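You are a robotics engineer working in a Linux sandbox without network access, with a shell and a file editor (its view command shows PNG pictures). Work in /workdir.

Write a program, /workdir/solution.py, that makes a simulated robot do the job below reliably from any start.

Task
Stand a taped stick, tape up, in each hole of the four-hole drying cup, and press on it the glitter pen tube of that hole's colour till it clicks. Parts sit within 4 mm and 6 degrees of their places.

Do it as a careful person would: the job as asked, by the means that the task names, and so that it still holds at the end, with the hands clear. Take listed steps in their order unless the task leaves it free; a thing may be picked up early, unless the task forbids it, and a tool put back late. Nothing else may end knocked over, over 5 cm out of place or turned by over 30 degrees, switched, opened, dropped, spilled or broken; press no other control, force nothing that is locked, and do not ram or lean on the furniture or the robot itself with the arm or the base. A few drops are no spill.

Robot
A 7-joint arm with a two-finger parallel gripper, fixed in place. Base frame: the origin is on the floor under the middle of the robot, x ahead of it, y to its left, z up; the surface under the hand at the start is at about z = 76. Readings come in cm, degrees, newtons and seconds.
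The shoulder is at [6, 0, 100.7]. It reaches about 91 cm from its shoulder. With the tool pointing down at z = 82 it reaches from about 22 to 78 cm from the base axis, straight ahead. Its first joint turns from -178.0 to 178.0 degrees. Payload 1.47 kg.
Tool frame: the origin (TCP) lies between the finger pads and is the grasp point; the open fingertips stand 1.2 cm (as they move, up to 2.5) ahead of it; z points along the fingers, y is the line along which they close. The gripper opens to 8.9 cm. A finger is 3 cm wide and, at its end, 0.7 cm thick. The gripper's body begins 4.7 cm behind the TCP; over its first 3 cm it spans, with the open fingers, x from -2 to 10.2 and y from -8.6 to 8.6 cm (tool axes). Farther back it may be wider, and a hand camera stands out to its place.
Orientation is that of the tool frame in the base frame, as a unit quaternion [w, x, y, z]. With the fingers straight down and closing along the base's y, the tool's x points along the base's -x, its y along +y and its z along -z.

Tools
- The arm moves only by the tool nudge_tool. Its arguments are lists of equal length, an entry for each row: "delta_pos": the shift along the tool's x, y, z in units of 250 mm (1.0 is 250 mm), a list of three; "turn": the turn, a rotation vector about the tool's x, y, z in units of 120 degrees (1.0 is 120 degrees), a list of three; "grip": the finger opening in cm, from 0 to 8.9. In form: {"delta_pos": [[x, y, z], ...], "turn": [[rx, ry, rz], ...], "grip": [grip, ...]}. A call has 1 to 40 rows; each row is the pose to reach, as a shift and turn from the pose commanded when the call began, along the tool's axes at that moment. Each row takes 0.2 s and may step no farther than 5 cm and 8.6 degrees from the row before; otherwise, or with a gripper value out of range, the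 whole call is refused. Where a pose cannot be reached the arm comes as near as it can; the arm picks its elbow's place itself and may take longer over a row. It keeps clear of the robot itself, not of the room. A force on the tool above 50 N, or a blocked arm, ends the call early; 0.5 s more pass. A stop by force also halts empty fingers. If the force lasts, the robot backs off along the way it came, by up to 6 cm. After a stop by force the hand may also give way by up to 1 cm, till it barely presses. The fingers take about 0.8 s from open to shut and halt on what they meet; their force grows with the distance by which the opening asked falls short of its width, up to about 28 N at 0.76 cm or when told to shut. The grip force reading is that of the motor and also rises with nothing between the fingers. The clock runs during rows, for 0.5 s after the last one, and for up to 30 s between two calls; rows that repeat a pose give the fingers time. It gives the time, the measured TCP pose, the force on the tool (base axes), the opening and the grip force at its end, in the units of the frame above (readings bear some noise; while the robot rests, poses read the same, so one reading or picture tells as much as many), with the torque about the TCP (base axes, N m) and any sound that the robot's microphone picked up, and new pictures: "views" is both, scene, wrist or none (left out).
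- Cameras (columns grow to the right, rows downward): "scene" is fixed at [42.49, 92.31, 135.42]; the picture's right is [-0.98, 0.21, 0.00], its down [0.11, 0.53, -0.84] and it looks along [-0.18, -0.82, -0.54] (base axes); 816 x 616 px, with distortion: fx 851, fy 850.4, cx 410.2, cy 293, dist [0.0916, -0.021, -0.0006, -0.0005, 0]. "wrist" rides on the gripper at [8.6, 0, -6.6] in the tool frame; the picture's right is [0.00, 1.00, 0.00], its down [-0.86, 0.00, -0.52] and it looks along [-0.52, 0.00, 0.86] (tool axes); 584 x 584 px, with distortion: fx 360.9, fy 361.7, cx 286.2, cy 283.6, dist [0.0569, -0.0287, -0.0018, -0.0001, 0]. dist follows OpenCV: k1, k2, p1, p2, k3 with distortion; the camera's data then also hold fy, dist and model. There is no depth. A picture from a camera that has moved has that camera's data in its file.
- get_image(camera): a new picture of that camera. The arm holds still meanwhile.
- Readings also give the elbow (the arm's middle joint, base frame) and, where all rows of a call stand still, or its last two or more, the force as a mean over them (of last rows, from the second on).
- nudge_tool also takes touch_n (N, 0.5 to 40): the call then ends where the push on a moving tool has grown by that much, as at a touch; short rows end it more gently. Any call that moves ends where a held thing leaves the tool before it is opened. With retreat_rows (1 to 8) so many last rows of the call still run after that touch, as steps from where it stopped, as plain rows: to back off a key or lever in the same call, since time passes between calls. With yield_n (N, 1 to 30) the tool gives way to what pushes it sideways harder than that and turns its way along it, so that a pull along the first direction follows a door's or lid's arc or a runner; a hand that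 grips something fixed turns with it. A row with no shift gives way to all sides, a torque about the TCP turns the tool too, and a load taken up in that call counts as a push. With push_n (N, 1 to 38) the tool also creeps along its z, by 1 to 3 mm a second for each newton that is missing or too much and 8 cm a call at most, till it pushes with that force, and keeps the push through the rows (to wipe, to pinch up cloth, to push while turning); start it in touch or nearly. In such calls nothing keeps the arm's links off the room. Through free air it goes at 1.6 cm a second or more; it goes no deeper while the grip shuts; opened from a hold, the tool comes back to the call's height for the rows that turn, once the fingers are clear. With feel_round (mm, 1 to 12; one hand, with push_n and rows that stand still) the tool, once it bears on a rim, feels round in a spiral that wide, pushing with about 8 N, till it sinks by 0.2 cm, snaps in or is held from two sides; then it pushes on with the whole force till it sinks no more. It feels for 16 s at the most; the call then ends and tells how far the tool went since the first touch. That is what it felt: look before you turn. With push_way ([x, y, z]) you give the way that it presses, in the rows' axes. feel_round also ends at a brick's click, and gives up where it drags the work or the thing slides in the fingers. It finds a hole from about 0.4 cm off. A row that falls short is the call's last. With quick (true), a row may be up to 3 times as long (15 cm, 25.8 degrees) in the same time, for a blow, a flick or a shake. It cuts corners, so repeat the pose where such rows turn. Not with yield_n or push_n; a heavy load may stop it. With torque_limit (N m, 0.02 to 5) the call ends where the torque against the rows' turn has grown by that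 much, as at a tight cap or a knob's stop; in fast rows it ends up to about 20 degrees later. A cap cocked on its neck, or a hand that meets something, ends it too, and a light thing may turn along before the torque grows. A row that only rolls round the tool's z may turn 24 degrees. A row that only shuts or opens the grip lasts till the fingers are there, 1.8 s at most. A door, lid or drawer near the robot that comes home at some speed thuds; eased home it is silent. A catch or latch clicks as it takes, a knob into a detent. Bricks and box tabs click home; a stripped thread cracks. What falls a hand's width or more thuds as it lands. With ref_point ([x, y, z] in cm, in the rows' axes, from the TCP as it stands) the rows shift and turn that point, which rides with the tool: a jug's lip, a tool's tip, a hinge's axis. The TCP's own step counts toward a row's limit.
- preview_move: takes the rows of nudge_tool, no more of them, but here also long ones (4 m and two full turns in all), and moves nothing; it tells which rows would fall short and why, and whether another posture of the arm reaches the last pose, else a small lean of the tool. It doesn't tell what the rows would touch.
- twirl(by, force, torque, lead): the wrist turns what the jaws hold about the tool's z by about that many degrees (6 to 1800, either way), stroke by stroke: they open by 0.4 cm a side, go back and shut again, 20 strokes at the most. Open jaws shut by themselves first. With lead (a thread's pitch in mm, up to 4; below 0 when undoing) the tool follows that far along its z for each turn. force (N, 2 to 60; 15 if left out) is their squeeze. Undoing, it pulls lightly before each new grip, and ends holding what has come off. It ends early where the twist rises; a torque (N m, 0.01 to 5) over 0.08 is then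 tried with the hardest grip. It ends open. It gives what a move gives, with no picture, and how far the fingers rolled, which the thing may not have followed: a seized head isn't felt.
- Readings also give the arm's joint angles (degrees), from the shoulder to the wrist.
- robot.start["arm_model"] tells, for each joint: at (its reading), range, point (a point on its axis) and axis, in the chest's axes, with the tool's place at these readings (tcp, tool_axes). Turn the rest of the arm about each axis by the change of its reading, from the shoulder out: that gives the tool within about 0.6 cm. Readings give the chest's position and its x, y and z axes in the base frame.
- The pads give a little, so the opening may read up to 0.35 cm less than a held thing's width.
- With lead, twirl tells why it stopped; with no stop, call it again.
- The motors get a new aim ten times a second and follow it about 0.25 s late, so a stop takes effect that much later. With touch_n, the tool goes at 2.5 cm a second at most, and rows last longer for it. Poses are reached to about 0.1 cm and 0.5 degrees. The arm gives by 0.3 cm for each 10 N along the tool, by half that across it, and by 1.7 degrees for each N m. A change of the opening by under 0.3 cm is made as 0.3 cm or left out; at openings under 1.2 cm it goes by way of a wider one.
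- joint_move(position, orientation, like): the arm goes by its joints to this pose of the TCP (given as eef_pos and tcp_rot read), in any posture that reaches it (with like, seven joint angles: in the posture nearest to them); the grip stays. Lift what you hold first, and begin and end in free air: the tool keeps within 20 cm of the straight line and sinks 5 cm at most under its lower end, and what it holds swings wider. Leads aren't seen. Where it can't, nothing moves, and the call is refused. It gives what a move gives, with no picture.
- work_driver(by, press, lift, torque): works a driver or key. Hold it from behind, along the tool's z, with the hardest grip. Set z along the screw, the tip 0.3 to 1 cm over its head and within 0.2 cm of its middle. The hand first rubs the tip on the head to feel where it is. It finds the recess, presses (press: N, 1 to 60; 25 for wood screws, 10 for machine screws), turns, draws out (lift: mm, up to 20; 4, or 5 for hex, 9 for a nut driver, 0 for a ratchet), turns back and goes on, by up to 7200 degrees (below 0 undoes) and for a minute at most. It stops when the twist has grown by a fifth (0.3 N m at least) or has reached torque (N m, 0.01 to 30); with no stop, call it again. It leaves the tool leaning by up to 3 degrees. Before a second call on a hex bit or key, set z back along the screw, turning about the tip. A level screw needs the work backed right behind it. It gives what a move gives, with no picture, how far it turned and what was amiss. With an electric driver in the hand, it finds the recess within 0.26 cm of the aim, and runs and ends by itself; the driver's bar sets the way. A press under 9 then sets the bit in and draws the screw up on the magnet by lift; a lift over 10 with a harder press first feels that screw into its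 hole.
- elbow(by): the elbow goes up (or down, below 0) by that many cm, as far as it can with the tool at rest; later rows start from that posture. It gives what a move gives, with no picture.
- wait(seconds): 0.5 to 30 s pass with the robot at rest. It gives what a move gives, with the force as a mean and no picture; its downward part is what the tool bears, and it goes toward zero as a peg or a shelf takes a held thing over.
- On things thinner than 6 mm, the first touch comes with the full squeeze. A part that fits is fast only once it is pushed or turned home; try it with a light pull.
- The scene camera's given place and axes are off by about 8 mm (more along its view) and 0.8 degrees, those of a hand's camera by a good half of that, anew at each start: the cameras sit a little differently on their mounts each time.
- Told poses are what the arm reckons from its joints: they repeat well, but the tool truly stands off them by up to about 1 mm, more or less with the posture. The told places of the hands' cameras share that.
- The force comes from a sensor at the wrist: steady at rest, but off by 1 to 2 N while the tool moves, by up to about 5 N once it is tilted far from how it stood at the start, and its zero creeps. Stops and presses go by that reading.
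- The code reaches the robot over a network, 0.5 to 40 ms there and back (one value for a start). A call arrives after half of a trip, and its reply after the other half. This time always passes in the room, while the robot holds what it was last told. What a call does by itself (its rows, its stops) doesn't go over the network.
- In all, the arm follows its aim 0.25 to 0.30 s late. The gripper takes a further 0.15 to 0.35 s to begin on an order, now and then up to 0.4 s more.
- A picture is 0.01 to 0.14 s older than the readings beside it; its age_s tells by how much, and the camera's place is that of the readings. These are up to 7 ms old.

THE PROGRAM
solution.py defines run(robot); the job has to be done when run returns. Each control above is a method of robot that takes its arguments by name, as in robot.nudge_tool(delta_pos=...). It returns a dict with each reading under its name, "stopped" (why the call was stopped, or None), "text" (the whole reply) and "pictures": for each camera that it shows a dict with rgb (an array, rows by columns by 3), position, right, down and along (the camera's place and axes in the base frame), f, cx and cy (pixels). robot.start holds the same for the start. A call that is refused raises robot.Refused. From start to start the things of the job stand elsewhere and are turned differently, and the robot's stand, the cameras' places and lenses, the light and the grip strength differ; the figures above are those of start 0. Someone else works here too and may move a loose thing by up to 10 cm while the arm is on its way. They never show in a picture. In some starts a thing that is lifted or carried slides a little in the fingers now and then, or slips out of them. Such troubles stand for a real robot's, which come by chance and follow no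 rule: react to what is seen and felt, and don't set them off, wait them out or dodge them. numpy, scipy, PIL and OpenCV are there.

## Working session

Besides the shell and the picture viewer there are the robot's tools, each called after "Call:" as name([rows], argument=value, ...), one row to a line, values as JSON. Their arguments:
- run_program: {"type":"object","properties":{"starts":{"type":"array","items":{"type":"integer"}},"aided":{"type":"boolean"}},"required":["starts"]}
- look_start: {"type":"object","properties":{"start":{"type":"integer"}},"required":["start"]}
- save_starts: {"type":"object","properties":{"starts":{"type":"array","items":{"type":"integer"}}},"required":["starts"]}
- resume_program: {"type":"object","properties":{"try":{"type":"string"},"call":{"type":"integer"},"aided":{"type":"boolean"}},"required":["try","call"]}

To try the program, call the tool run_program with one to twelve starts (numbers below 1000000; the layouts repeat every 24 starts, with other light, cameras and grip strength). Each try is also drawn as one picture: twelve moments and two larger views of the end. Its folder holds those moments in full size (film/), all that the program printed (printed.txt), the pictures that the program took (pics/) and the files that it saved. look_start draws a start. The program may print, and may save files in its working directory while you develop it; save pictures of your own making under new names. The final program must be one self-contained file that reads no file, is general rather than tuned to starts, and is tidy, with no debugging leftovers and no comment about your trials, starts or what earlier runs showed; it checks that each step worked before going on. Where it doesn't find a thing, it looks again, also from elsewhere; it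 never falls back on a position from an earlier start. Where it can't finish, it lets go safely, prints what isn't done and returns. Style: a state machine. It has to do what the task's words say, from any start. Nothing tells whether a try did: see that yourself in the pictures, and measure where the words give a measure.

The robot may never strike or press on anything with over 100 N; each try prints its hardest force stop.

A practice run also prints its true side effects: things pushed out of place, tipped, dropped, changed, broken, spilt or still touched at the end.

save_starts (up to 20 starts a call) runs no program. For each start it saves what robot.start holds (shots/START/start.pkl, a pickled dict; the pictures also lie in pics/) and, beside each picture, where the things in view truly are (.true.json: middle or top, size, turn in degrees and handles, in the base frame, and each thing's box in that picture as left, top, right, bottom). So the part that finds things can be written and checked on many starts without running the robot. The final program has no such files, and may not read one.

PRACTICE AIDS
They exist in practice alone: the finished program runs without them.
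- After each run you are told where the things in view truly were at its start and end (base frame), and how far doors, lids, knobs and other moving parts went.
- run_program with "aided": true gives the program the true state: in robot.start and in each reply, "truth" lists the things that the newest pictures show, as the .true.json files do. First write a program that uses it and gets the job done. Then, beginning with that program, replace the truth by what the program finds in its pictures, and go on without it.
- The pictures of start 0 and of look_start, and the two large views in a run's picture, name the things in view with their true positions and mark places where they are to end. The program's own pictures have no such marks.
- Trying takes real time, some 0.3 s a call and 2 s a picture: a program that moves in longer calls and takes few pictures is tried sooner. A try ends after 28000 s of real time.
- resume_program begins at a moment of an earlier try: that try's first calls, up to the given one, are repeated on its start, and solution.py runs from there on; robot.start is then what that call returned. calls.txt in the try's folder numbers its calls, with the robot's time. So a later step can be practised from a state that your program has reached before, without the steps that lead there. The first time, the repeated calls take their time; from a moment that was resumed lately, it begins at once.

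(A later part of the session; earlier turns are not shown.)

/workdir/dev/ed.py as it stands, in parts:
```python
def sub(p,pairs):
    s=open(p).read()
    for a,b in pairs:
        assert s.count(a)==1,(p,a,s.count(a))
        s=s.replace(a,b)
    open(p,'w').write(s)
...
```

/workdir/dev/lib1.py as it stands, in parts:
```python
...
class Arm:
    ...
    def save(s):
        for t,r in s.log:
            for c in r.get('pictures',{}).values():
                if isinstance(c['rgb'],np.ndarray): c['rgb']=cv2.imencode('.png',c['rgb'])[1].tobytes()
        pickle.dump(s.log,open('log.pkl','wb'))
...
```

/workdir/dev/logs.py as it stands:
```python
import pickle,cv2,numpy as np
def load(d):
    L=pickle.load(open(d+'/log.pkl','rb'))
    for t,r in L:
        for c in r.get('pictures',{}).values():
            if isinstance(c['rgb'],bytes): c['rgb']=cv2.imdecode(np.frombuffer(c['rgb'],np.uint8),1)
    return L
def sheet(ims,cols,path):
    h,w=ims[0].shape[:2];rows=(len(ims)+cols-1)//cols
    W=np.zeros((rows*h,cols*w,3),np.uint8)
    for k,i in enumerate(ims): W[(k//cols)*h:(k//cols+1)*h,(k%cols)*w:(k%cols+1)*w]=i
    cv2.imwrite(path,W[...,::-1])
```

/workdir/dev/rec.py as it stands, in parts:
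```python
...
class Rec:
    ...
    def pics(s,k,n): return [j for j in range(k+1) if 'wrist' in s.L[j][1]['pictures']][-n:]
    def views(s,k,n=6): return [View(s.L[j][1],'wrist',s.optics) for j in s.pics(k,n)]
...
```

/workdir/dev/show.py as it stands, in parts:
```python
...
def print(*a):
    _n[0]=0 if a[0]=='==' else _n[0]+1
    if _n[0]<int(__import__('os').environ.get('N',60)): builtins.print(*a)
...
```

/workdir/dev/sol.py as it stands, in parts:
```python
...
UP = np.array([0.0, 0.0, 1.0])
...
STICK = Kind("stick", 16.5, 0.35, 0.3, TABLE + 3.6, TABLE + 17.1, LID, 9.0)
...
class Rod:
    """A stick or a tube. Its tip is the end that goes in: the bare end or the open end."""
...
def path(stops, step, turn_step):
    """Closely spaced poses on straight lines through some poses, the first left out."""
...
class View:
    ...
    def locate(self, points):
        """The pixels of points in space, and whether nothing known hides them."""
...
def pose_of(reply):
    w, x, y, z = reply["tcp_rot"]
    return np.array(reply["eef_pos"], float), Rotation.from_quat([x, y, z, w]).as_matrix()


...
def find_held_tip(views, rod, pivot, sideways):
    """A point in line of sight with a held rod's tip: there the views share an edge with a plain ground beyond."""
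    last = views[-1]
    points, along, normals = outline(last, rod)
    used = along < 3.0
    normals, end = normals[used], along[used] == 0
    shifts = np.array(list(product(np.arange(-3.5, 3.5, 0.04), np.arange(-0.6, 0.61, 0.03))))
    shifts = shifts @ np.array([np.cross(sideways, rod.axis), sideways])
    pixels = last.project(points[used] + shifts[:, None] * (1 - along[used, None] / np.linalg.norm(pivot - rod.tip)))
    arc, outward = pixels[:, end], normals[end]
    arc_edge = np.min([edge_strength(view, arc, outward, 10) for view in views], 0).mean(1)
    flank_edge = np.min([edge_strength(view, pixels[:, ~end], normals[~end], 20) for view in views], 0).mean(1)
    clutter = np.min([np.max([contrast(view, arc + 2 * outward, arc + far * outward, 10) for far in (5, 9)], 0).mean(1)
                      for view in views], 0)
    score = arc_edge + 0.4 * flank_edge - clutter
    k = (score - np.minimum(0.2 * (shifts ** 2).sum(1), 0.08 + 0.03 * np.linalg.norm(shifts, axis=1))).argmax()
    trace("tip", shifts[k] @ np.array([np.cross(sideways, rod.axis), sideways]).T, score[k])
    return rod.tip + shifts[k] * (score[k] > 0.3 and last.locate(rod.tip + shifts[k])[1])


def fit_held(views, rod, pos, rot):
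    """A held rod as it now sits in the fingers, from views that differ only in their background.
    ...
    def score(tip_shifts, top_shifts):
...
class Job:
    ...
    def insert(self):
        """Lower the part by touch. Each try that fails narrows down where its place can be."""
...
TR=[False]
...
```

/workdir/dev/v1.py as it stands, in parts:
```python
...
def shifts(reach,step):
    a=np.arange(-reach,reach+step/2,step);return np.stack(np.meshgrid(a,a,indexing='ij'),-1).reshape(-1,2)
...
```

```bash
cd /workdir && cat src/e_job.py
```

```text
# ---------------------------------------------------------------- the job

class State(Enum):
    FIND_CUP = auto()
    CALIBRATE = auto()
    SURVEY = auto()
    TAKE_STOCK = auto()
    SEARCH = auto()
    NEXT_PART = auto()
    PICK = auto()
    PICK_FALLEN = auto()
    CARRY = auto()
    INSERT = auto()
    PRESS = auto()
    RELEASE = auto()
    RECOVER = auto()
    PUT_DOWN = auto()
    VERIFY = auto()
    DONE = auto()


class Probe(Enum):
    HOME = auto()       # the part went in
    RIM = auto()        # it landed on an edge
    BESIDE = auto()     # it met nothing


class Job:
    """The state machine. Each state is a method that returns the next state or raises Trouble."""

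    def __init__(self, robot):
        self.robot, self.arm, self.scene = robot, Arm(robot), Scene()
        self.task = self.rod = None     # the task in hand, and its part
        self.put_at = None              # a pose in which that part can be set down
        self.lowest = None              # how far down its tip can be brought
        self.first_views = self.views = None
        self.fruitless = 0              # searches in a row that found nothing
        self.passed_over = []           # parts that the hand has no room to take for now
        self.lost = 0                   # parts given up as gone
        self.setbacks = Counter()       # by task
        self.presses = Counter()        # by task
        self.clicked = set()

    def run(self):
        state = State.FIND_CUP
        while state is not State.DONE:
            trace("STATE", state.name, self.task and (self.task[0].name, self.task[1]))
            try:
                state = getattr(self, state.name.lower())()
            except (Trouble, self.robot.Refused) as trouble:
                print(f"{state.name}: {trouble}")
                trace("TROUBLE", trouble)
                self.setbacks[self.task] += 1
                state = State.RECOVER if self.setbacks[self.task] <= MOST_SETBACKS + 3 else State.DONE
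        self.report()

    def report(self):
        if self.arm.held:
            self.arm.let_go()
        undone = [f"{task.kind.name} of the {task.colour} hole" for task in TASKS if task not in self.scene.placed]
        print("Not done: " + ", ".join(undone) if undone else "All four sticks stand in the cup, each with its tube on.")
        for task in self.scene.placed:
            if task.kind is TUBE and task not in self.clicked:
                print(f"The {task.colour} tube was pressed hard, but no click was heard.")

    # ------------------------------------------------------------ moving and looking

    def travel(self, pos, rot):
        """Rise, cross and come down to a pose, by the lowest route that is clear of the things."""
        arm = self.arm
        arm.lift_elbow()
        wound = -arm.reply["joint angles"][6]
        roll = twist(pos, rot) - wound - wrap(twist(arm.pos, arm.rot) - wound)
        floor, aside = max(pos[2], arm.pos[2]), heading(bearing(pos - arm.pos) + 90)
        heights = [floor] + [z for z in TABLE + np.array([12.0, 20.0, 28.0, 35.0, 45.0]) if z > floor]
        gap = partial(self.scene.clearance, width=arm.reply["width"], held=arm.held)
        for z, detour in product(heights, (0, 12, -12)):
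            ascent, descent = column(arm.pos, arm.rot, z), column(pos, rot, z)[::-1]
            crossing = [ascent[-1], descent[0]]
            if detour or abs(roll) > 120:
                middle = level((arm.pos + pos) / 2 + detour * aside, z)
                halfway = frame(azimuth_of(middle) + twist(arm.pos, arm.rot) + roll / 2)
                crossing.insert(1, (pulled_in(middle, halfway), halfway))
            legs = ((ascent, min(gap([(arm.pos, arm.rot)]) - 0.2, 0.1)), (crossing, 1.0), (descent, 0.1))
            if all(gap(path(stops, 1.5, 5.0)) > least for stops, least in legs):
                for stops, _ in legs:
                    arm.follow(stops)
                return
        raise Trouble("there is no clear way for the hand")

    def look_from(self, pos, rot):
        self.travel(pulled_in(pos, rot), rot)
        return self.arm.look()

    def look_round(self, shift=0):
        """Pictures of the whole work place from six stations, all moved round the robot by an angle."""
        self.arm.untangle()
        self.arm.rise(OVERHEAD)
        self.arm.move(grip=WIDE_OPEN)
        centre, views = level(self.scene.cup, 0), []
        for swing, back, lean in ((0, 2, 20), (22, 5, 25), (22, 18, 42), (0, 18, 42), (-22, 18, 42), (-22, 5, 25)):
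            azimuth, radius = azimuth_of(centre) + swing + shift, max(flat_distance(centre, SHOULDER) - back, 36)
            views.append(self.look_from(level(SHOULDER + radius * heading(azimuth), OVERHEAD), frame(azimuth, lean)))
        return views

    def look_across(self, spot, azimuth):
        """A slanting picture of a spot, from the side that an azimuth names and as low as the things allow."""
        rot = frame(azimuth, 0)
        for z in np.arange(spot[2] + 8, OVERHEAD + 4, 4.0):
            pos = pulled_in(level(spot, z) + (0.85 * (z + CAMERA_BACK - spot[2]) - CAMERA_OUT) * heading(azimuth), rot)
            if self.scene.clearance([(pos + rise * UP, rot) for rise in range(0, 30, 3)], WIDE_OPEN) > 1.5:
                break
        return self.look_from(pos, rot)

    def cup_in_place(self, view):
        """Check the cup in a view that shows its rings, and follow it if it stands a little off."""
        rings = holes_of(self.scene.cup)[:, None] + RING_RADIUS * heading(np.arange(0, 360, 45.0))
        shown = view.sees(view.project(rings)).mean()
        fit = fit_cup(view, self.scene.cup)
        trace("cup", fit.cup - self.scene.cup, fit.share, shown)
        if fit.share > 0.6:
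            self.scene.cup = fit.cup
        return shown < 0.4 or fit.share > 0.3 * shown

    # ------------------------------------------------------------ finding things

    def find_cup(self):
        """Look where the cup was, or where the fixed camera suggests, then sweep round till it shows."""
        arm, scene = self.arm, self.scene
        height = OVERHEAD + (9 if arm.held else 1)
        arm.rise(height)
        if not arm.held:
            arm.move(grip=WIDE_OPEN)
        hints = [scene.cup] if scene.cup is not None else cup_candidates(View(self.robot.start, "scene", Optics()), SHOULDER, 85)
        spots = [level(hint, 0) - 10 * heading(azimuth_of(level(hint, 0))) for hint in hints[:1]]
        spots += [SHOULDER + 48 * heading(azimuth_of(arm.pos) + a) for a in (0, -30, -60, -90, 30, 60)]
        for spot in spots:
            view = self.look_from(level(spot, height), frame(azimuth_of(spot)))
            fit = detect_cup(view, view.pos, 45)
            trace("find cup", fit.cup, fit.share)
            if fit.share > 0.5:
                scene.cup, scene.hole_number = fit.cup, ring_order([view], fit.cup)
                return State.CALIBRATE if self.first_views is None else State.CARRY if arm.held else State.SURVEY
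        raise Trouble("the drying cup was not found")

    def calibrate(self):
        """Look at the cup from many sides to learn how the camera sits on the hand and sees colours."""
        scene, optics = self.scene, self.arm.optics
        centre, views = level(scene.cup, 0), []
        for swing, back, height, lean in ((0, 10, 38, 25), (55, 4, 28, 25), (0, 10, 28, 40),
                                          (-55, 4, 28, 25), (0, 1, 33, 15)):
            azimuth = azimuth_of(centre) + swing
            views.append(self.look_from(level(centre - back * heading(azimuth), TABLE + height), frame(azimuth, lean)))
        self.views = self.look_round()
        found = [(view, detect_cup(view, centre, 20)) for view in views + self.views]
        found = [(view, fit) for view, fit in found if fit.share > 0.6]
        mount, cup, misfit = calibrate(*zip(*found)) if len(found) >= 8 else (None, None, np.inf)
        trace("mount", mount, cup, misfit, len(found))
        if misfit > 0.2:
            raise Trouble("the pictures of the cup do not agree")
        first = found[0][0]
        optics.mount, optics.black = mount, np.percentile(first.rgb, 0.5, (0, 1))
        lid = first.project(level(cup, LID) + heading(np.arange(0, 360, 15.0)))
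        optics.white = np.median(sample(first.rgb, lid), 0)
        for view in views + self.views:
            view.apply(optics)
        scene.cup, scene.hole_number = cup, ring_order([view for view, _ in found], cup)
        return State.TAKE_STOCK

    def survey(self):
        self.views = self.look_round((0, 11, -11)[(self.fruitless + self.setbacks[self.task] // 2) % 3])
        return State.TAKE_STOCK if self.cup_in_place(self.views[0]) else State.FIND_CUP

    def take_stock(self):
        """Find the blocks and the parts that stand in them."""
        scene, views = self.scene, self.views
        (stick_block, sticks), (tube_block, tubes) = (find_stock(views, kind, scene.cup) for kind in (STICK, TUBE))
        scene.blocks.update({kind: block for kind, block in ((STICK, stick_block), (TUBE, tube_block)) if block})
        tubes = name_colours(tubes, {colour: hue for colour, hue in scene.hues.items() if (TUBE, colour) not in scene.placed})
        scene.hues.update({rod.colour: rod.hue for rod in tubes})
        scene.loose = sticks + tubes
        if self.first_views is None:
            self.first_views = views
            for view in views:
                view.allow_for(scene.loose, scene.cup)
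        trace("loose", *[(rod.colour, rod.top, round(float(rod.hue))) for rod in scene.loose])
        return State.SEARCH

    def search(self):
        """Find the parts that are neither in stock nor done; failing that, survey again from elsewhere."""
        scene = self.scene
        for rod in scene.missing():
            if not self.find_in_cup(rod):
                self.find_on_table(rod)
        if len(scene.missing()) > self.lost and self.fruitless < 2:
            self.fruitless += 1
            return State.SURVEY
        self.fruitless, self.lost = 0, len(scene.missing())
        return State.NEXT_PART

    def find_in_cup(self, rod):
        """A stick that has dropped into a hole is done; a tube that has dropped onto a stick is still loose."""
        scene = self.scene
        for task in self.open_tasks(rod.kind):
            there = rod.at(scene.home(task).top)
            if not any(flat_distance(there.top, other.top) < 1 for other in scene.loose) and seen_standing(self.views, there, 0.4):
                if rod.kind is STICK or task in self.clicked:
                    scene.placed.add(task)
                else:
                    scene.loose.append(there)
                return True
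        return False

    def find_on_table(self, rod):
        scene = self.scene
        for view in self.views:
            view.allow_for(scene.rods(), scene.cup)
        rod, score = find_fallen(self.first_views, self.views, rod, scene.cup)
        trace("fallen", rod.tip, rod.top, score)
        if score < 0.55:
            return
        rod, score = fit_rod(self.views, rod, 1.0)
        trace("outline", score)
        if score < 0.3:
            return
        if rod.upright:
            rod = rod.at(level(rod.middle, scene.ground(rod.middle) + rod.kind.length))
            rod = fit_standing(self.views, rod, 0.6)
        trace("fitted", rod.tip, rod.top)
        hue = bearing(colour_at(self.views, rod.points()))
        likeness = min((other for other in scene.missing() if other.kind is rod.kind), key=lambda other: abs(wrap(other.hue - hue)))
        scene.loose.append(likeness.at(rod.top, rod.axis))

    # ------------------------------------------------------------ one part

    def open_tasks(self, kind):
        placed = self.scene.placed
        return [task for task in TASKS if task.kind is kind and task not in placed
                and (kind is STICK or (STICK, task.colour) in placed)]

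    def next_part(self):
        """Sticks first, then tubes; the holes away from the robot and the stock first, so that none is in the way."""
        scene, centre = self.scene, level(self.scene.cup, 0)
        for kind in (STICK, TUBE):
            stock = scene.blocks[kind].centre if kind in scene.blocks else SHOULDER
            away = heading(bearing(centre - stock)) + 2 * heading(azimuth_of(centre))
            options = [(task, rod) for task in self.open_tasks(kind) if self.setbacks[task] <= MOST_SETBACKS
                       for rod in scene.loose if rod.colour == scene.home(task).colour and rod not in self.passed_over]
            if options:
                self.task, self.rod = min(options, key=lambda option: (
                    self.setbacks[option[0]] // 3, -scene.hole(option[0].colour) @ away,
                    not option[1].upright, flat_distance(option[1].top, scene.cup)))
                return State.PICK if self.rod.upright else State.PICK_FALLEN
        self.task = None
        return State.VERIFY

    def pick(self):
        """Look twice at a standing part, take it by its upper end and draw it out."""
        arm, rod = self.arm, self.rod
        arm.move(grip=2 * rod.kind.radius + 1.7)
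        plan = self.scene.plan_top_grasp(rod, self.task, arm.grip)
        if not plan:
            return self.pass_over()
        hold, azimuth = plan
        for (back, above), reach in zip(PICK_LOOKS, (0.9, 0.4)):
            view = self.look_from(rod.top - back * heading(azimuth) + above * UP, frame(azimuth))
            rod = seen_standing([view], rod, reach)
            if not rod:
                raise Trouble("the part is not where it was")
        goal = rod.grasp(hold, azimuth)[0]
        arm.reach(level(goal, rod.top[2] + 3.5))
        if not arm.move(arm.pos + goal - arm.measured, step=1.0, touch_n=5):
            raise Trouble("the fingers met something")
        self.close_on(rod)
        if rod.kind is TUBE and np.linalg.norm(rod.top - self.scene.home(self.task).top) < 0.8:
            return State.PRESS
        arm.reach(arm.pos + 4.5 * UP, step=1.0)
        return State.CARRY

    def pick_fallen(self):
        """Look at a lying or leaning part from all round, and pinch it with the fingertips."""
        arm, scene = self.arm, self.scene
        rod = self.examine(self.rod)
        scene.loose[scene.loose.index(self.rod)] = self.rod = rod
        places = scene.handy_places(bare_places(self.views, rod, scene.cup), rod)
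        direct = scene.plan_side_grasp(rod, self.task)
        grasp = direct or scene.plan_fetch(rod, places)
        if not grasp:
            return self.pass_over()
        goal, rot, forward = grasp.pos, grasp.rot, grasp.rot[:, 2]
        arm.move(grip=grasp.width)
        self.travel(goal - SIDE_APPROACH * forward, rot)
        arm.reach(goal - 2.5 * forward, step=1.5)
        touched = not arm.move(arm.pos + goal + 0.5 * forward - arm.measured, step=0.25, touch_n=4)
        trace("touched", touched, (goal - arm.measured) @ forward)
        if touched and (goal - arm.measured) @ forward > 1.2:
            raise Trouble("the fingers met something")
        self.close_on(grasp.rod)
        arm.reach(arm.pos + 4.5 * UP, step=1.0)
        self.put_at = scene.plan_lay_down(grasp, places, rod) or self.put_at
        return State.CARRY if direct else State.PUT_DOWN

    def examine(self, rod):
        """A fallen part as it shows from near by, from both ends and both sides."""
        scene, out = self.scene, azimuth_of(rod.middle)
        self.arm.move(grip=WIDE_OPEN)
        swings = np.clip(wrap(bearing(rod.axis) - out + 90.0 * np.arange(4)), -150, 150)
        spots = [rod.top, rod.middle, rod.tip, rod.middle]
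        views = [self.look_across(spots[k], out + swings[k]) for k in swings.argsort()]
        for view in views:
            view.allow_for([other for other in scene.rods() if other is not rod], scene.cup)
        rod, score = fit_rod(views, top_first(views, fit_rod(views, rod, 1.0)[0]), 0.3)
        trace("examined", rod.tip, rod.top, score)
        if score < 0.35:
            raise Trouble("the fallen part does not show from near by")
        return scene.settled(rod)

    def pass_over(self):
        trace("TROUBLE", "passed over", self.rod.tip, self.rod.top)
        self.passed_over.append(self.rod)
        return State.NEXT_PART

    def close_on(self, rod):
        arm = self.arm
        arm.move(grip=0)
        if abs(arm.reply["width"] - 2 * rod.kind.radius) > 0.35:
            raise Trouble("the fingers did not close on the part")
        self.scene.loose.remove(self.rod)
        self.put_at = (arm.pos, arm.rot)
        arm.hold(rod)
        arm.held.top[1] = arm.held.axis[1] = 0      # the pads centre it

    def carry(self):
        """Bring the part beside the cup, measure it and the cup, and hold it over its place."""
        arm, scene = self.arm, self.scene
        for _ in range(2):
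            plan = scene.plan_delivery(arm.held, self.task, favoured=(0, 45, -45)[self.setbacks[self.task] % 3])
            if not plan:
                return State.PUT_DOWN
            rot, side = frame(plan.azimuth, lean_of(arm.held)), heading(plan.side)
            views = [self.look_from(level(scene.cup, plan.height) + off * side - rot @ arm.held.tip, rot) for off in CUP_LOOKS]
            if not self.cup_in_place(views[-1]):
                return State.FIND_CUP
            expected = arm.held.tip
            arm.hold(fit_held(views, arm.held_now(), arm.measured, arm.rot))
            if np.linalg.norm(arm.held.tip - expected) < 1.0:
                break
            print("The part has shifted in the fingers.")
        self.lowest, rot = plan.lowest, frame(plan.azimuth, lean_of(arm.held))
        above = level(scene.hole(self.task.colour), plan.height) - rot @ arm.held.tip
        arm.reach(above + LAST_LEG * side, rot)
        arm.reach(above)
        return State.INSERT if self.cup_in_place(arm.look()) else State.FIND_CUP

    def insert(self):
        """Lower the part by touch. Each try that fails narrows down where its place can be."""
        kind = self.task.kind
        errors = grid((0, 0), 1.2, 0.06, 0).reshape(-1, 3)
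        belief = (1 + (errors ** 2).sum(1) / AIM_ERROR ** 2) ** -2
        distances = flat_distance(errors[:, None], errors)
        caught = np.clip(1.5 - distances / CATCH, 0, 1)
        for _ in range(min(1 + 6 * self.setbacks[self.task], 16)):
            k = (caught @ belief).argmax()
            outcome = self.probe(self.scene.hole(self.task.colour) + errors[k])
            trace("probe", errors[k], outcome, self.arm.reply["contact_force"])
            if outcome is Probe.HOME:
                return State.PRESS if kind is TUBE else State.RELEASE
            belief *= 1 - caught[k]
            if kind is TUBE:
                apart = np.clip((distances[k] - TUBE.radius - STICK.radius) / 0.3 + 0.7, 0.02, 0.98)
                belief *= apart if outcome is Probe.BESIDE else 1 - apart
        raise Trouble("the part did not go in")

    def probe(self, aim):
        """Lower the held part's tip at one spot, and lift it again unless it goes home."""
        arm, kind = self.arm, self.task.kind
        seat = kind.mouth - kind.depth

        def lower(z, step, force):
            drop = arm.held_now().tip[2] - z
            return drop < 0.2 or arm.move(arm.pos - drop * UP, step=step, touch_n=force)

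        arm.move(arm.pos + level(aim - arm.held_now().tip, 0))
        free = (lower(kind.mouth + 1.2, 0.5, 4) and lower(kind.mouth - 1.0, 0.25, 4)
                and lower(self.lowest if self.lowest > seat else seat - 1.3, 0.5, 5))
        short = arm.held_now().tip[2] - kind.mouth
        trace("inserted", not free, short + kind.depth, arm.reply["contact_force"])
        if short > 1.0:
            arm.hold(arm.held_now().moved(-short * UP))
            raise Trouble("the part has slid down in the fingers")
        if short > -kind.depth / 2 and not free:
            arm.move(level(arm.pos, arm.pos[2] + 0.6 + max(-short, 0)))
            return Probe.RIM
        if not free or self.lowest > seat or kind is STICK:
            return Probe.HOME
        arm.move(arm.pos + (1.5 - short) * UP, step=1.0)
        return Probe.BESIDE

    def press(self):
        """Push the tube down in small steps till it clicks."""
        arm, start = self.arm, self.arm.pos
        for _ in range(8):
            if arm.heard("snap", "click") or arm.push > 24:
                break
            arm.move(arm.pos - 0.35 * UP, rest=2)
        trace("pressed", arm.heard("snap", "click"), arm.push)
        if arm.heard("snap", "click"):
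            self.clicked.add(self.task)
        elif arm.push < 7:
            raise Trouble("the tube met nothing firm")
        self.presses[self.task] += 1
        arm.move(level(start, min(start[2], arm.measured[2] + 0.1)))
        return State.RELEASE

    def release(self):
        """Let go, lift the hand off along the part, and see that it stands in its place."""
        arm, scene = self.arm, self.scene
        top, home = arm.held_now().top, scene.home(self.task)
        arm.let_go()
        arm.reach(level(arm.pos, max(top[2], home.top[2]) + 3.5), step=2.0)
        scene.placed.add(self.task)
        self.passed_over.clear()
        arm.untangle()
        azimuth = azimuth_of(home.top)
        view = self.look_from(home.top + 5 * UP, frame(azimuth))
        stands = seen_standing([view], home, 0.4)
        if not stands or self.task not in self.clicked and 0 < self.presses[self.task] < MOST_PRESSES:
            scene.placed.remove(self.task)
            raise Trouble("no click was heard" if stands else "the part does not stand in its place")
        return State.NEXT_PART

    # ------------------------------------------------------------ setbacks and the end

    def recover(self):
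        """Free the hand, then try the delivery again or take stock anew."""
        arm = self.arm
        if arm.held:
            arm.untangle()
            arm.rise(arm.pos[2] + max(safe_height(arm.held) - arm.held_now().tip[2], 0))
            return State.CARRY if self.setbacks[self.task] <= MOST_SETBACKS else State.PUT_DOWN
        if arm.grip < arm.reply["width"] - 0.2:
            arm.let_go()
        arm.untangle()
        arm.rise(OVERHEAD)
        if self.task is None and self.setbacks[None] > MOST_SETBACKS:
            return State.DONE
        return State.FIND_CUP if self.first_views is None else State.SURVEY

    def put_down(self):
        """Set the held part down, where it was taken or in a better place, and take stock anew."""
        arm, (pos, rot) = self.arm, self.put_at
        self.travel(pos + 4.5 * UP, rot)
        arm.move(pos - 0.3 * UP, step=0.4, touch_n=3)
        arm.let_go()
        arm.reach(arm.pos + 4.0 * UP, step=1.0)
        self.setbacks[self.task] += 1
        return State.SURVEY

    def verify(self):
        """A last look at the whole; the hand stays up and clear."""
        scene = self.scene
        views = self.look_round()
        if not self.cup_in_place(views[0]):
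            return State.FIND_CUP
        for colour in RING_HUES:
            tops = [task for task in (Task(TUBE, colour), Task(STICK, colour)) if task in scene.placed][:1]
            if tops and not seen_standing(views, scene.home(tops[0]), 0.5):
                scene.placed.remove(tops[0])
                raise Trouble(f"the {tops[0].kind.name} of the {colour} hole is no longer in its place")
        return State.DONE


def run(robot):
    Job(robot).run()
```

```bash
cd /workdir && ls runs/020_* && cat dev/hook_slide.py && cat dev/hs.sh && cat tmp/theld.py && cat dev/rec.py && cat dev/ed.py && cat dev/build.py
```

```text
runs/020_start72:
calls.txt
film
film.png
log.pkl
out.txt
pics
printed.txt
solution.py

runs/020_start73:
calls.txt
film
film.png
log.pkl
out.txt
pics
printed.txt
solution.py

runs/020_start74:
calls.txt
film
film.png
log.pkl
out.txt
pics
printed.txt
solution.py
# practice only: the part sits otherwise in the fingers than believed
_rng = np.random.default_rng(int(abs(_time.time() * 1000)) % 2 ** 31)
_seen = {}; _close, _insert = Job.close_on, Job.insert
def _close_on(self, rod):
    arm = self.arm
    if self.task in _seen or not rod.upright: return _close(self, rod)
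    mode = _rng.choice(['early', 'early', 'late', 'late', 'swing', 'both']); depth = rod.top[2] - arm.measured[2]
    s = 0 if mode == 'swing' else _rng.uniform(1.0, depth + 2.0); th = _rng.choice([-1, 1]) * _rng.uniform(3, 10) if mode in ('swing', 'both') else 0
    _seen[self.task] = [mode, s]; trace('HOOK', mode, s, th, depth)
    belief = rod.seen_from(arm.measured, arm.rot); at = (arm.pos, arm.rot)
    arm.move(arm.pos + s * UP, step=1.0)
    if th:
        R = turn(arm.rot[:, 1], th); pv = level(rod.top, min(arm.pos[2] - 1.1, rod.top[2] - .4)); arm.move(pv + R @ (arm.pos - pv), R @ arm.rot)
    _close(self, rod)
    if mode != 'late': arm.held = belief; self.put_at = at
def _ins(self):
    e = _seen.get(self.task)
    if e and e[0] == 'late':
        e[0] = 'done'; arm = self.arm
        arm.move(arm.pos - min(e[1], max(arm.held_now().tip[2] - TUBE.mouth - .3, 0)) * UP); arm.held = arm.held.moved(e[1] * arm.held.axis)
    return _insert(self)
Job.close_on, Job.insert = _close_on, _ins
#!/bin/bash
for d in "$@"; do echo "== $d"; grep -h "HOOK\|TROUBLE\|inserted\|slide\|pressed False\|EVENT\|ERROR\|STATE PICK" $d/out.txt | awk '{ if($2=="STATE"){printf "\n%s %s%s ",$1,$4,$5} else if($2=="inserted"){printf "| in %s %s ",substr($3,1,1),$4} else if($2=="slide"){printf "s%s%s ",$3,($4=="True"?"T":"")} else {$1=""; printf "%s; ",substr($0,1,48)} }' | cut -c1-330; echo; done
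import sys; sys.path.insert(0,'dev')
from rec import *
import pickle,time
H=pickle.load(open('tmp/held.pkl','rb')); rng=np.random.default_rng(0); res={}
tr=[]; sol.trace=lambda *a: tr.append(a)
for i,h in enumerate(H):
    kind=STICK if h['task'][0]=='stick' else TUBE; V=[View(r,'wrist',h['optics']) for r in h['replies']]; pos,rot=pose_of(h['replies'][-1]); t=h['truth']
    c=np.array(t['centre']); lean=np.degrees(np.arccos(-rot[2,2])); hue=h['hue'] if kind is TUBE else TAPE_HUE
    true=Rod(kind,c+kind.length/2*UP,hue=hue); depth=true.top[2]-pos[2]
    cases=[('nom',0,0)]+([('slid',3.3,0)] if depth<2 else [])+[('swung',0,rng.choice([-8,8]))]
    if t['tilt']>1: cases=[('tilted',3.0,0)] if depth<0 else []
    for name,s,th in cases:
        rod=true.moved(s*UP+np.r_[rng.normal(0,.05,2),rng.normal(0,.1)])
        if name=='tilted': rod=Rod(kind,pos+1.2*UP,hue=hue)
        pv=level(rod.top,pos[2]-1.1); rod=rod.moved(-pv).moved(pv,turn(rot[:,1],th))
        tr.clear(); t0=time.time(); f=fit_held(V,rod,pos,rot); dt=time.time()-t0
        e=f.middle-c; tilt=np.degrees(np.arccos(f.axis[2])); et=flat_distance(f.tip,true.tip) if name!='tilted' else 0
        res.setdefault((name,kind.name,lean>30),[]).append((abs(e[2]),et))
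        if abs(e[2])>1.0 or et>.3 or (name=='tilted' and '-t' in sys.argv): print(i,h['d'][5:],h['k'],h['task'][1],kind.name,name,th,'lean %.0f depth %.1f'%(lean,depth),e,'tip %.2f tilt %.0f/%d'%(et,tilt,t['tilt']),' '.join(str(np.round(x*1.0,2)) for a in tr[:2] for x in a[1:]))
for k,e in sorted(res.items()): print(k,len(e),np.percentile(e,[50,90,100],axis=0).T.ravel())
print(dt)
import sys,re,glob; sys.path.insert(0,'/workdir/dev')
import sol; from sol import *
from logs import load,sheet
np.set_printoptions(precision=2,suppress=True,linewidth=200)
nums=lambda l:[float(x) for x in re.findall(r'-?\d+\.\d*',l)]
class Rec:
    def __init__(s,d):
        s.d=d; s.L=L=load(d); s.lines=[l.split() for l in open(d+'/out.txt') if l[:1].isdigit()]
        s.surveys=[int(l[0]) for l in s.lines if l[1]=='loose']
        m=nums(' '.join([l for l in s.lines if l[1]=='mount'][0][2:])); s.optics=o=Optics()
        V=s.views(s.surveys[0],11); F=[detect_cup(v,m[6:8],20) for v in V]
        o.mount,s.cup,s.misfit=calibrate(*zip(*[(v,f) for v,f in zip(V,F) if f.share>.6])); v=V[0]
        o.black=np.percentile(v.rgb,.5,(0,1)); o.white=np.median(sample(v.rgb,v.project(level(s.cup,LID)+heading(np.arange(0,360,15.)))),0)
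    def pics(s,k,n): return [j for j in range(k+1) if 'wrist' in s.L[j][1]['pictures']][-n:]
    def views(s,k,n=6): return [View(s.L[j][1],'wrist',s.optics) for j in s.pics(k,n)]
    def truth(s,k,name,n=6):
        T=[]
        for j in s.pics(k,n)[::-1]:
            for t in s.L[j][1]['truth']:
                if t['name']==name and not any(np.linalg.norm(np.subtract(t['centre'],u['centre']))<.5 for u in T): T.append(t)
        return T
def sub(p,pairs):
    s=open(p).read()
    for a,b in pairs:
        assert s.count(a)==1,(p,a,s.count(a))
        s=s.replace(a,b)
    open(p,'w').write(s)
def between(p,a,b):
    s=open(p).read(); i=s.index(a); return s[i:s.index(b,i)]
A,B,C,D,J=['/workdir/src/'+n for n in('a_base.py','b_vision.py','c_arm.py','d_scene.py','e_job.py')]
"""build.py dev [hook] | final"""
import sys,glob,re
src=''.join(open(f).read() for f in sorted(glob.glob('/workdir/src/*.py')))
if sys.argv[1]=='dev':
    h=open('/workdir/dev/harness.py').read()
    if len(sys.argv)>2: h=h.replace('#HOOK',open(sys.argv[2]).read())
    open('/workdir/solution.py','w').write(src+h)
else:
    src=''.join(l for l in src.splitlines(True) if not l.strip().startswith('trace('))
    if sys.argv[1]=='final': open('/workdir/solution.py','w').write(src)
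open('/workdir/dev/sol.py','w').write(''.join(open(f).read() for f in sorted(glob.glob('/workdir/src/*.py')))+"\nTR=[False]\ndef trace(*a):\n    if TR[0]: print(*a)\n")
```

```bash
cd /workdir && d=$(ls -d runs/020_*72*); echo $d; ls $d | head; ls $d/pics | head -80 | tr '\n' ' '; grep -v "^room\|^delivery\|^slots" $d/printed.txt | cut -c1-170 | tail -90
```

```text
runs/020_start72
calls.txt
film
film.png
log.pkl
out.txt
pics
printed.txt
solution.py
000_scene.json 000_scene.png 000_wrist.json 000_wrist.png 005_wrist.json 005_wrist.png 007_wrist.json 007_wrist.png 011_wrist.json 011_wrist.png 014_wrist.json 014_wrist.png 016_wrist.json 016_wrist.png 020_wrist.json 020_wrist.png 025_wrist.json 025_wrist.png 028_wrist.json 028_wrist.png 030_wrist.json 030_wrist.png 034_wrist.json 034_wrist.png 037_wrist.json 037_wrist.png 041_wrist.json 041_wrist.png 046_wrist.json 046_wrist.png 050_wrist.json 050_wrist.png 061_wrist.json 061_wrist.png 063_wrist.json 063_wrist.png 067_wrist.json 067_wrist.png 073_wrist.json 073_wrist.png 076_wrist.json 076_wrist.png 079_wrist.json 079_wrist.png 110_wrist.json 110_wrist.png 112_wrist.json 112_wrist.png 115_wrist.json 115_wrist.png 164_wrist.json 164_wrist.png 167_wrist.json 167_wrist.png 170_wrist.json 170_wrist.png 227_wrist.json 227_wrist.png 229_wrist.json 229_wrist.png 233_wrist.json 233_wrist.png 289_wrist.json 289_wrist.png 291_wrist.json 291_wrist.png 294_wrist.json 294_wrist.png INSERT: the part has slid down in the fingers
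INSERT: the part did not go in
INSERT: the part did not go in
INSERT: the part did not go in
INSERT: the part did not go in
INSERT: the part did not go in
PUT_DOWN: there is no clear way for the hand
PUT_DOWN: there is no clear way for the hand
PUT_DOWN: there is no clear way for the hand
Not done: stick of the red hole, stick of the orange hole, stick of the yellow hole, stick of the teal hole, tube of the red hole, tube of the orange hole, tube of the ye
```

```bash
cd /workdir && d=runs/020_start72; grep -v " room\| slots\| probe\| inserted" $d/out.txt | cut -c1-150 | head -70; python - <<'E'
from PIL import Image
d='/workdir/runs/020_start72/pics/'
ims=[Image.open(d+f'{k:03d}_wrist.png') for k in (61,63,67,73,76,79)]
W=Image.new('RGB',(584*3,584*2))
for i,m in enumerate(ims): W.paste(m,(584*(i%3),584*(i//3)))
W.save('/workdir/tmp/s72.png')
E
```

```text
0 STATE FIND_CUP None
4 find cup [38.73 40.62 22.39] 1.00
4 STATE CALIBRATE None
33 mount [ 0.38 -0.05 -0.07  0.18  0.37 -0.39] [39.28 40.41 22.87] 0.01 11
33 STATE TAKE_STOCK None
33 loose (None, ([26.42, 41.6 , 93.1 ]), -139) (None, ([23.48, 44.63, 93.1 ]), -140) (None, ([20.57, 47.66, 93.1 ]), -141) (None, ([17.66, 50.64, 93.1
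33 STATE SEARCH None
33 STATE NEXT_PART None
33 STATE PICK ('stick', 'teal')
34 delivery 0.00 0 5.50 0.60
37 standing [26.41 41.64 93.1 ] 0.91 -141.54 -139.43
40 standing [26.38 41.65 93.1 ] 0.91 -139.85 -139.43
42 HOOK both 1.57 6.11 3.06
46 STATE CARRY ('stick', 'teal')
46 delivery 0.00 0 5.50 0.60
51 cup [ 0.01 -0.01 -0.02] 1.00 1.00
51 tip [0.98 0.09] 0.64
51 slide 0.00 False
51 tip [0.98 0.09] 0.64
51 slide -0.00 False
54 cup [ 0.    0.01 -0.05] 0.45 0.47
54 STATE INSERT ('stick', 'teal')
56 TROUBLE the part has slid down in the fingers
56 STATE RECOVER ('stick', 'teal')
57 STATE CARRY ('stick', 'teal')
57 delivery 45.00 0 4.54 0.60
61 cup [0.   0.   0.02] 0.92 0.94
61 tip [1.42 0.06] 0.98
61 slide 0.00 False
61 tip [1.42 0.06] 0.98
61 slide 0.00 False
64 cup [-0.02  0.    0.01] 0.84 0.91
64 STATE INSERT ('stick', 'teal')
86 TROUBLE the part did not go in
86 STATE RECOVER ('stick', 'teal')
87 STATE CARRY ('stick', 'teal')
87 delivery -45.00 0 4.54 0.60
91 cup [0.03 0.02 0.  ] 1.00 1.00
91 tip [1.62 0.06] 0.58
91 slide -0.00 False
91 tip [1.62 0.06] 0.58
91 slide -0.00 False
94 cup [-0.03 -0.01 -0.01] 0.55 0.62
94 STATE INSERT ('stick', 'teal')
134 TROUBLE the part did not go in
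134 STATE RECOVER ('stick', 'teal')
135 STATE CARRY ('stick', 'teal')
135 delivery 0.00 0 4.54 0.60
139 cup [-0.02 -0.02 -0.01] 1.00 1.00
139 tip [1.86 0.06] 0.65
139 slide 0.00 False
139 tip [1.86 0.06] 0.65
139 slide -0.00 False
142 cup [ 0.01  0.03 -0.04] 0.45 0.50
142 STATE INSERT ('stick', 'teal')
191 TROUBLE the part did not go in
191 STATE RECOVER ('stick', 'teal')
192 STATE CARRY ('stick', 'teal')
192 delivery 45.00 0 4.54 0.60
196 cup [ 0.01 -0.02  0.01] 0.95 0.97
196 tip [2.94 0.09] 0.94
196 slide -0.00 False
196 tip [2.94 0.09] 0.94
196 slide 0.00 False
199 cup [-0.03 -0.01 -0.04] 0.80 0.84
199 STATE INSERT ('stick', 'teal')
248 TROUBLE the part did not go in
248 STATE RECOVER ('stick', 'teal')
249 STATE CARRY ('stick', 'teal')
249 delivery -45.00 0 4.54 0.60
```

View /workdir/tmp/s72.png

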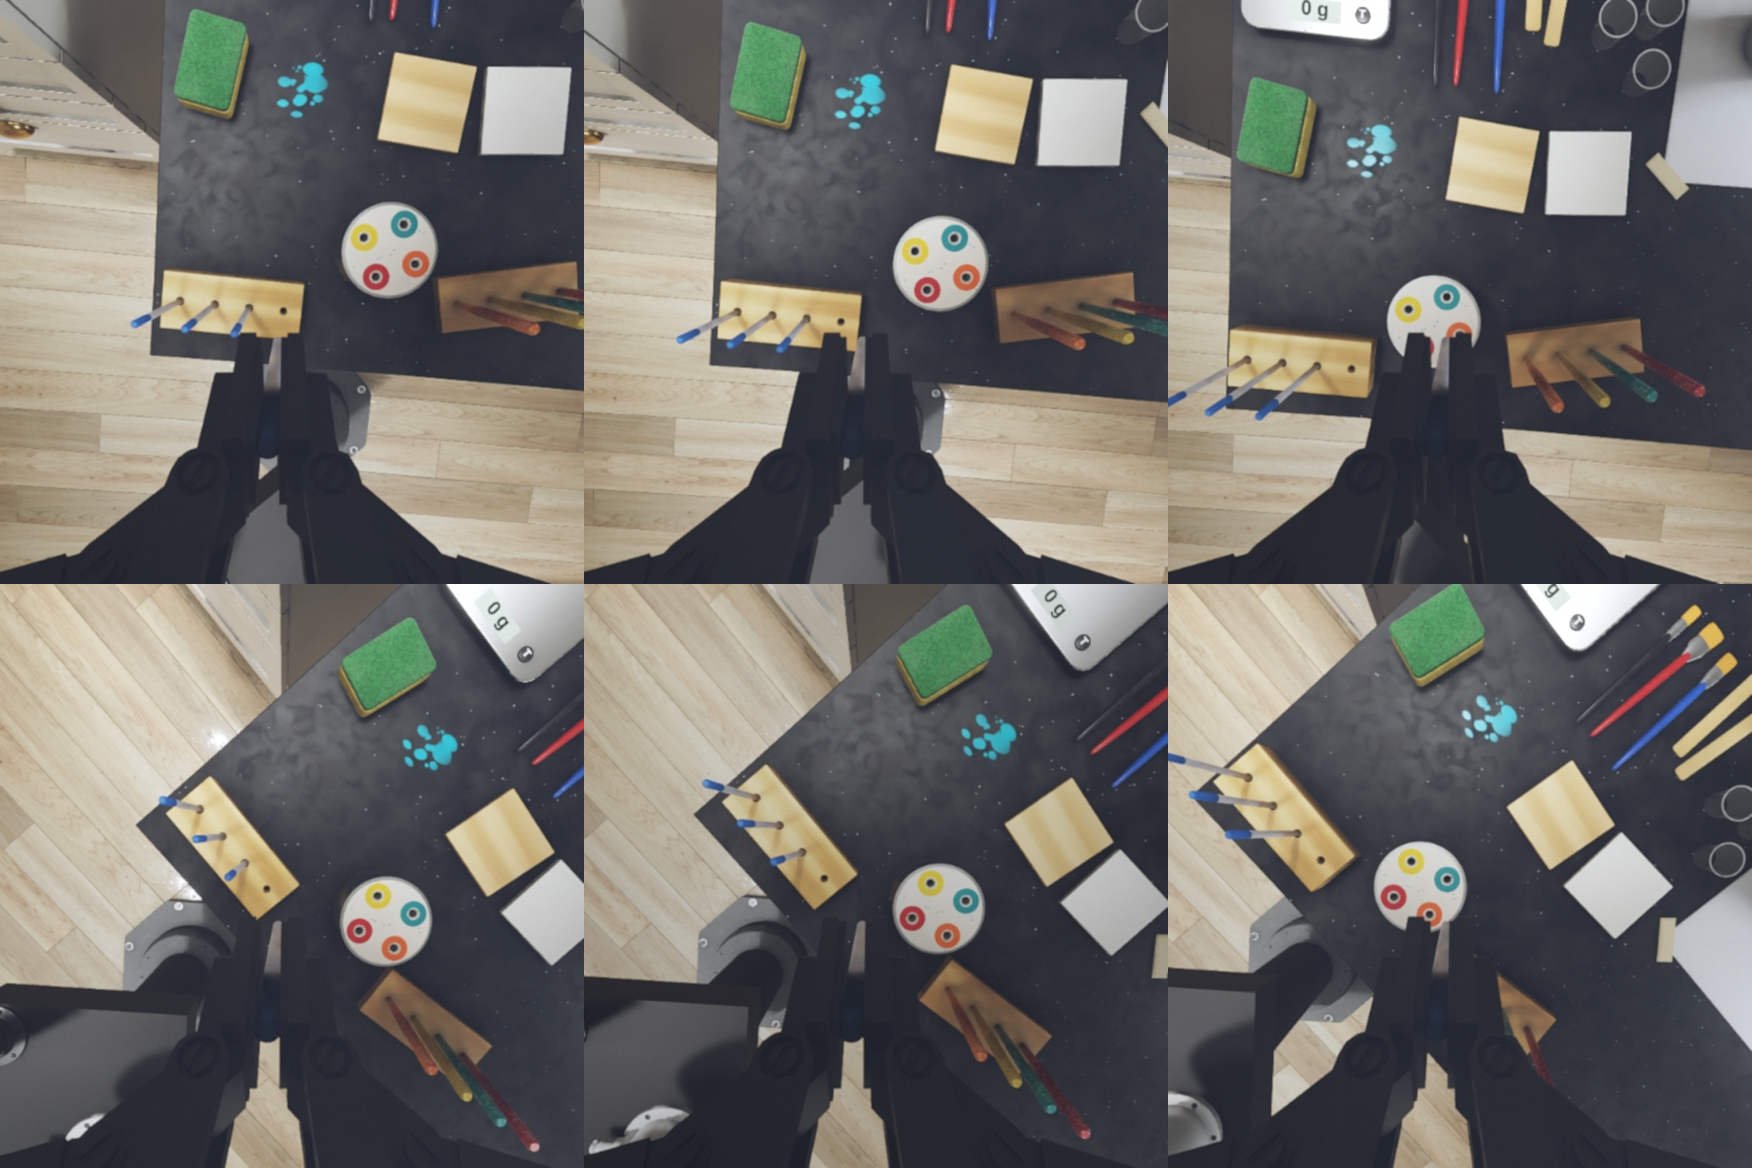

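```bash
cd /workdir && python dev/build.py none && python tmp/theld.py 2>&1 | tail -30 | cut -c1-170; cp -r src src_bak_020
```

```text
53 016_start9 244 yellow tube slid 0 lean 25 depth 1.1 [0.03 0.07 3.43] tip 0.64 tilt 5/0 [-0.66  0.03] 0.61 3.1 1.0
54 016_start9 443 teal tube slid 0 lean 90 depth 1.5 [ 0.07 -0.2   3.3 ] tip 0.75 tilt 5/1 [ 0.26 -0.09] 0.36 0.53 0.0
64 017_start4 74 red stick slid 0 lean 25 depth 1.3 [-0.01 -0.01 -1.09] tip 0.02 tilt 0/1 [-0.74 -0.06] 0.62 4.07 0.0
73 017_start40 129 orange stick tilted 0 lean 23 depth -2.0 [0.12 0.64 3.16] tip 0.00 tilt 3/5 [ 0.7  -0.42] 0.94 -2.58 0.0
74 017_start40 186 orange stick tilted 0 lean 26 depth -2.0 [ 0.51 -0.13  3.18] tip 0.00 tilt 3/5 [ 0.66 -0.45] 0.55 -2.66 0.0
75 017_start40 242 orange stick tilted 0 lean 28 depth -1.9 [0.29 0.36 3.05] tip 0.00 tilt 4/6 [0.94 0.09] 0.94 -3.76 0.0
76 017_start40 298 orange stick tilted 0 lean 28 depth -2.0 [0.05 0.55 3.07] tip 0.00 tilt 8/10 [2.06 0.03] 0.85 -6.91 0.0
77 017_start40 354 orange stick tilted 0 lean 28 depth -2.1 [ 0.74 -0.08  3.24] tip 0.00 tilt 8/11 [ 1.98 -0.15] 0.55 -6.76 0.0
93 017_start63 101 teal stick slid 0 lean 25 depth 1.3 [-0.01 -0.09 -1.42] tip 0.17 tilt 1/0 [-0.78  0.12] 0.87 4.08 0.0
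103 017_start64 156 teal tube slid 0 lean 25 depth 1.3 [0.04 0.02 1.05] tip 0.04 tilt 0/0 [-0.46 -0.03] 0.37 1.91 0.0
108 017_start65 77 red stick slid 0 lean 25 depth 1.2 [-0.07 -0.   -1.33] tip 0.07 tilt 0/0 [-0.86  0.  ] 0.63 4.17 0.0
118 017_start66 129 yellow stick slid 0 lean 25 depth 1.2 [-0.1  -0.09 -1.25] tip 0.13 tilt 1/0 [-0.82  0.18] 0.75 4.11 0.0
122 017_start66 296 red tube tilted 0 lean 27 depth -1.7 [ 0.52 -1.32  2.89] tip 0.00 tilt 0/13 [ 0.06 -0.3 ] 0.25 0.0 0.0
123 017_start66 370 red tube tilted 0 lean 26 depth -1.8 [-0.02 -0.16  2.78] tip 0.00 tilt 15/13 [-2.98 -0.6 ] 0.76 25.2 0.0
124 017_start66 444 red tube tilted 0 lean 28 depth -1.9 [-0.04 -0.12  3.  ] tip 0.00 tilt 11/9 [-2.26  0.03] 0.61 20.86 0.0
125 017_start66 518 red tube tilted 0 lean 28 depth -1.9 [ 0.09 -0.19  2.86] tip 0.00 tilt 14/12 [-2.94 -0.18] 0.6 35.19 0.0
126 017_start66 592 red tube tilted 0 lean 27 depth -2.1 [-0.06 -0.01  3.14] tip 0.00 tilt 13/11 [-2.78  0.12] 0.65 31.17 0.0
138 017_start68 101 teal stick slid 0 lean 25 depth 1.3 [-0.04 -0.02 -1.13] tip 0.08 tilt 1/0 [-0.78 -0.15] 0.66 4.03 0.0
('nom', 'stick', np.False_) 85 [0.07 0.18 0.27 0.1  0.18 0.26]
('nom', 'tube', np.False_) 60 [0.07 0.22 0.3  0.06 0.14 1.68]
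('nom', 'tube', np.True_) 8 [0.05 0.1  0.11 0.12 0.26 0.44]
('slid', 'stick', np.False_) 72 [0.42 1.05 1.64 0.06 0.12 0.17]
('slid', 'tube', np.False_) 50 [0.34 0.82 3.43 0.07 0.18 2.16]
('slid', 'tube', np.True_) 8 [0.68 3.26 3.3  0.09 0.31 0.75]
('swung', 'stick', np.False_) 85 [0.14 0.29 0.44 0.08 0.15 1.99]
('swung', 'tube', np.False_) 60 [0.09 0.18 0.31 0.07 0.14 1.73]
('swung', 'tube', np.True_) 8 [0.14 0.23 0.29 0.1  0.26 0.49]
('tilted', 'stick', np.False_) 6 [3.12 3.21 3.24 0.   0.   0.  ]
('tilted', 'tube', np.False_) 5 [2.89 3.08 3.14 0.   0.   0.  ]
0.1614995002746582
```

```bash
cd /workdir && python - <<'E'
import sys; sys.path.insert(0,'dev')
from ed import *
sub(B,[("""    return rod.tip + shifts[k] * (score[k] > 0.3 and last.locate(rod.tip + shifts[k])[1])""",
"""    inside = (arc[k] > 4).all() and (arc[k] < np.array(last.free.shape[::-1]) - 4).all()
    return rod.tip + shifts[k] * (score[k] > 0.3 and inside)""")])
E
python dev/build.py none && python tmp/theld.py > tmp/theld_new.txt 2>&1; grep -v "tilted\|slid 0" tmp/theld_new.txt | cut -c1-170; cat > tmp/t72.py <<'E'
import sys; sys.path.insert(0,'dev')
from rec import *
r=Rec('runs/020_start72'); sol.TR[0]=True
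for k in (51,61,91,139):
    V=r.views(k,2); rep=r.L[r.pics(k,1)[0]][1]; pos,rot=pose_of(rep)
    T=[t for t in rep['truth'] if 'stick' in t['name'] and t['centre'][2]>92]
    rod=Rod(STICK,pos+(3.06 if k==51 else 1.5)*UP)
    f=fit_held(V,rod,pos,rot); print(k,f.middle,np.degrees(np.arccos(f.axis[2])),[(t['centre'],t['tilt']) for t in T])
E
python tmp/t72.py
```

```text
16 015_start13 185 yellow tube nom 0 lean 25 depth 1.2 [ 0.06  0.69 -0.22] tip 1.68 tilt 8/0 [-1.66  0.12] 0.52 10.15 0.0
16 015_start13 185 yellow tube swung 8 lean 25 depth 1.2 [-0.    0.71  0.02] tip 1.73 tilt 8/0 [-0.06  0.21] 0.53 0.23 0.0
18 015_start13 493 teal tube swung -8 lean 25 depth 1.3 [-0.33 -0.62  0.02] tip 1.67 tilt 8/0 [0.42 0.27] 0.26 0.0 0.0
38 016_start14 313 teal tube nom 0 lean 90 depth 1.5 [-0.01  0.18  0.  ] tip 0.44 tilt 2/0 [-0.42 -0.15] 0.41 -1.02 1.0
38 016_start14 313 teal tube swung -8 lean 90 depth 1.5 [ 0.01  0.29 -0.14] tip 0.49 tilt 2/0 [-2.06 -0.15] 0.38 -3.51 0.0
50 016_start9 101 orange stick swung -8 lean 25 depth 1.2 [-0.5  -0.73  0.12] tip 2.09 tilt 8/0 [0.06 0.36] 0.47 -0.68 0.0
('nom', 'stick', np.False_) 85 [0.07 0.18 0.27 0.1  0.18 0.26]
('nom', 'tube', np.False_) 60 [0.07 0.22 0.3  0.06 0.14 1.68]
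('nom', 'tube', np.True_) 8 [0.05 0.1  0.11 0.12 0.26 0.44]
('slid', 'stick', np.False_) 72 [0.42 1.05 1.64 0.06 0.12 0.17]
('slid', 'tube', np.False_) 50 [0.34 0.82 3.43 0.07 0.18 2.16]
('slid', 'tube', np.True_) 8 [0.68 3.26 3.3  0.09 0.31 0.75]
('swung', 'stick', np.False_) 85 [0.14 0.29 0.44 0.08 0.15 2.09]
('swung', 'tube', np.False_) 60 [0.09 0.18 0.31 0.07 0.14 1.73]
('swung', 'tube', np.True_) 8 [0.14 0.23 0.29 0.1  0.26 0.49]
0.14484000205993652
tip [1.02 0.  ] 0.64324963
slide -3.8603537377241928 False
tip [-0.02 -0.03] 0.6398642
slide 0.09605791377306547 False
51 [ 31.    42.6  108.36] 4.629655074065264 [([30.9, 42.4, 106.8], 6)]
tip [ 1.46 -0.06] 0.9781445
slide -5.471694557552325 False
tip [0.02 0.  ] 0.9797034
slide -0.1259582778299134 False
61 [ 31.34  42.33 107.42] 6.0778877514512075 [([31.3, 42.3, 107.5], 6)]
tip [ 1.66 -0.06] 0.57150704
slide -6.098136236660073 False
tip [0.02 0.  ] 0.5701378
slide -0.13377045634842746 False
91 [ 30.38  42.82 107.36] 6.889956109480893 [([30.4, 42.8, 107.5], 7)]
tip [ 1.9  -0.06] 0.64396405
slide -6.726271253210119 False
tip [0.02 0.  ] 0.636329
slide -0.14104271485425748 False
139 [ 30.77  42.37 107.43] 7.862743864340204 [([30.8, 42.3, 107.5], 8)]
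```

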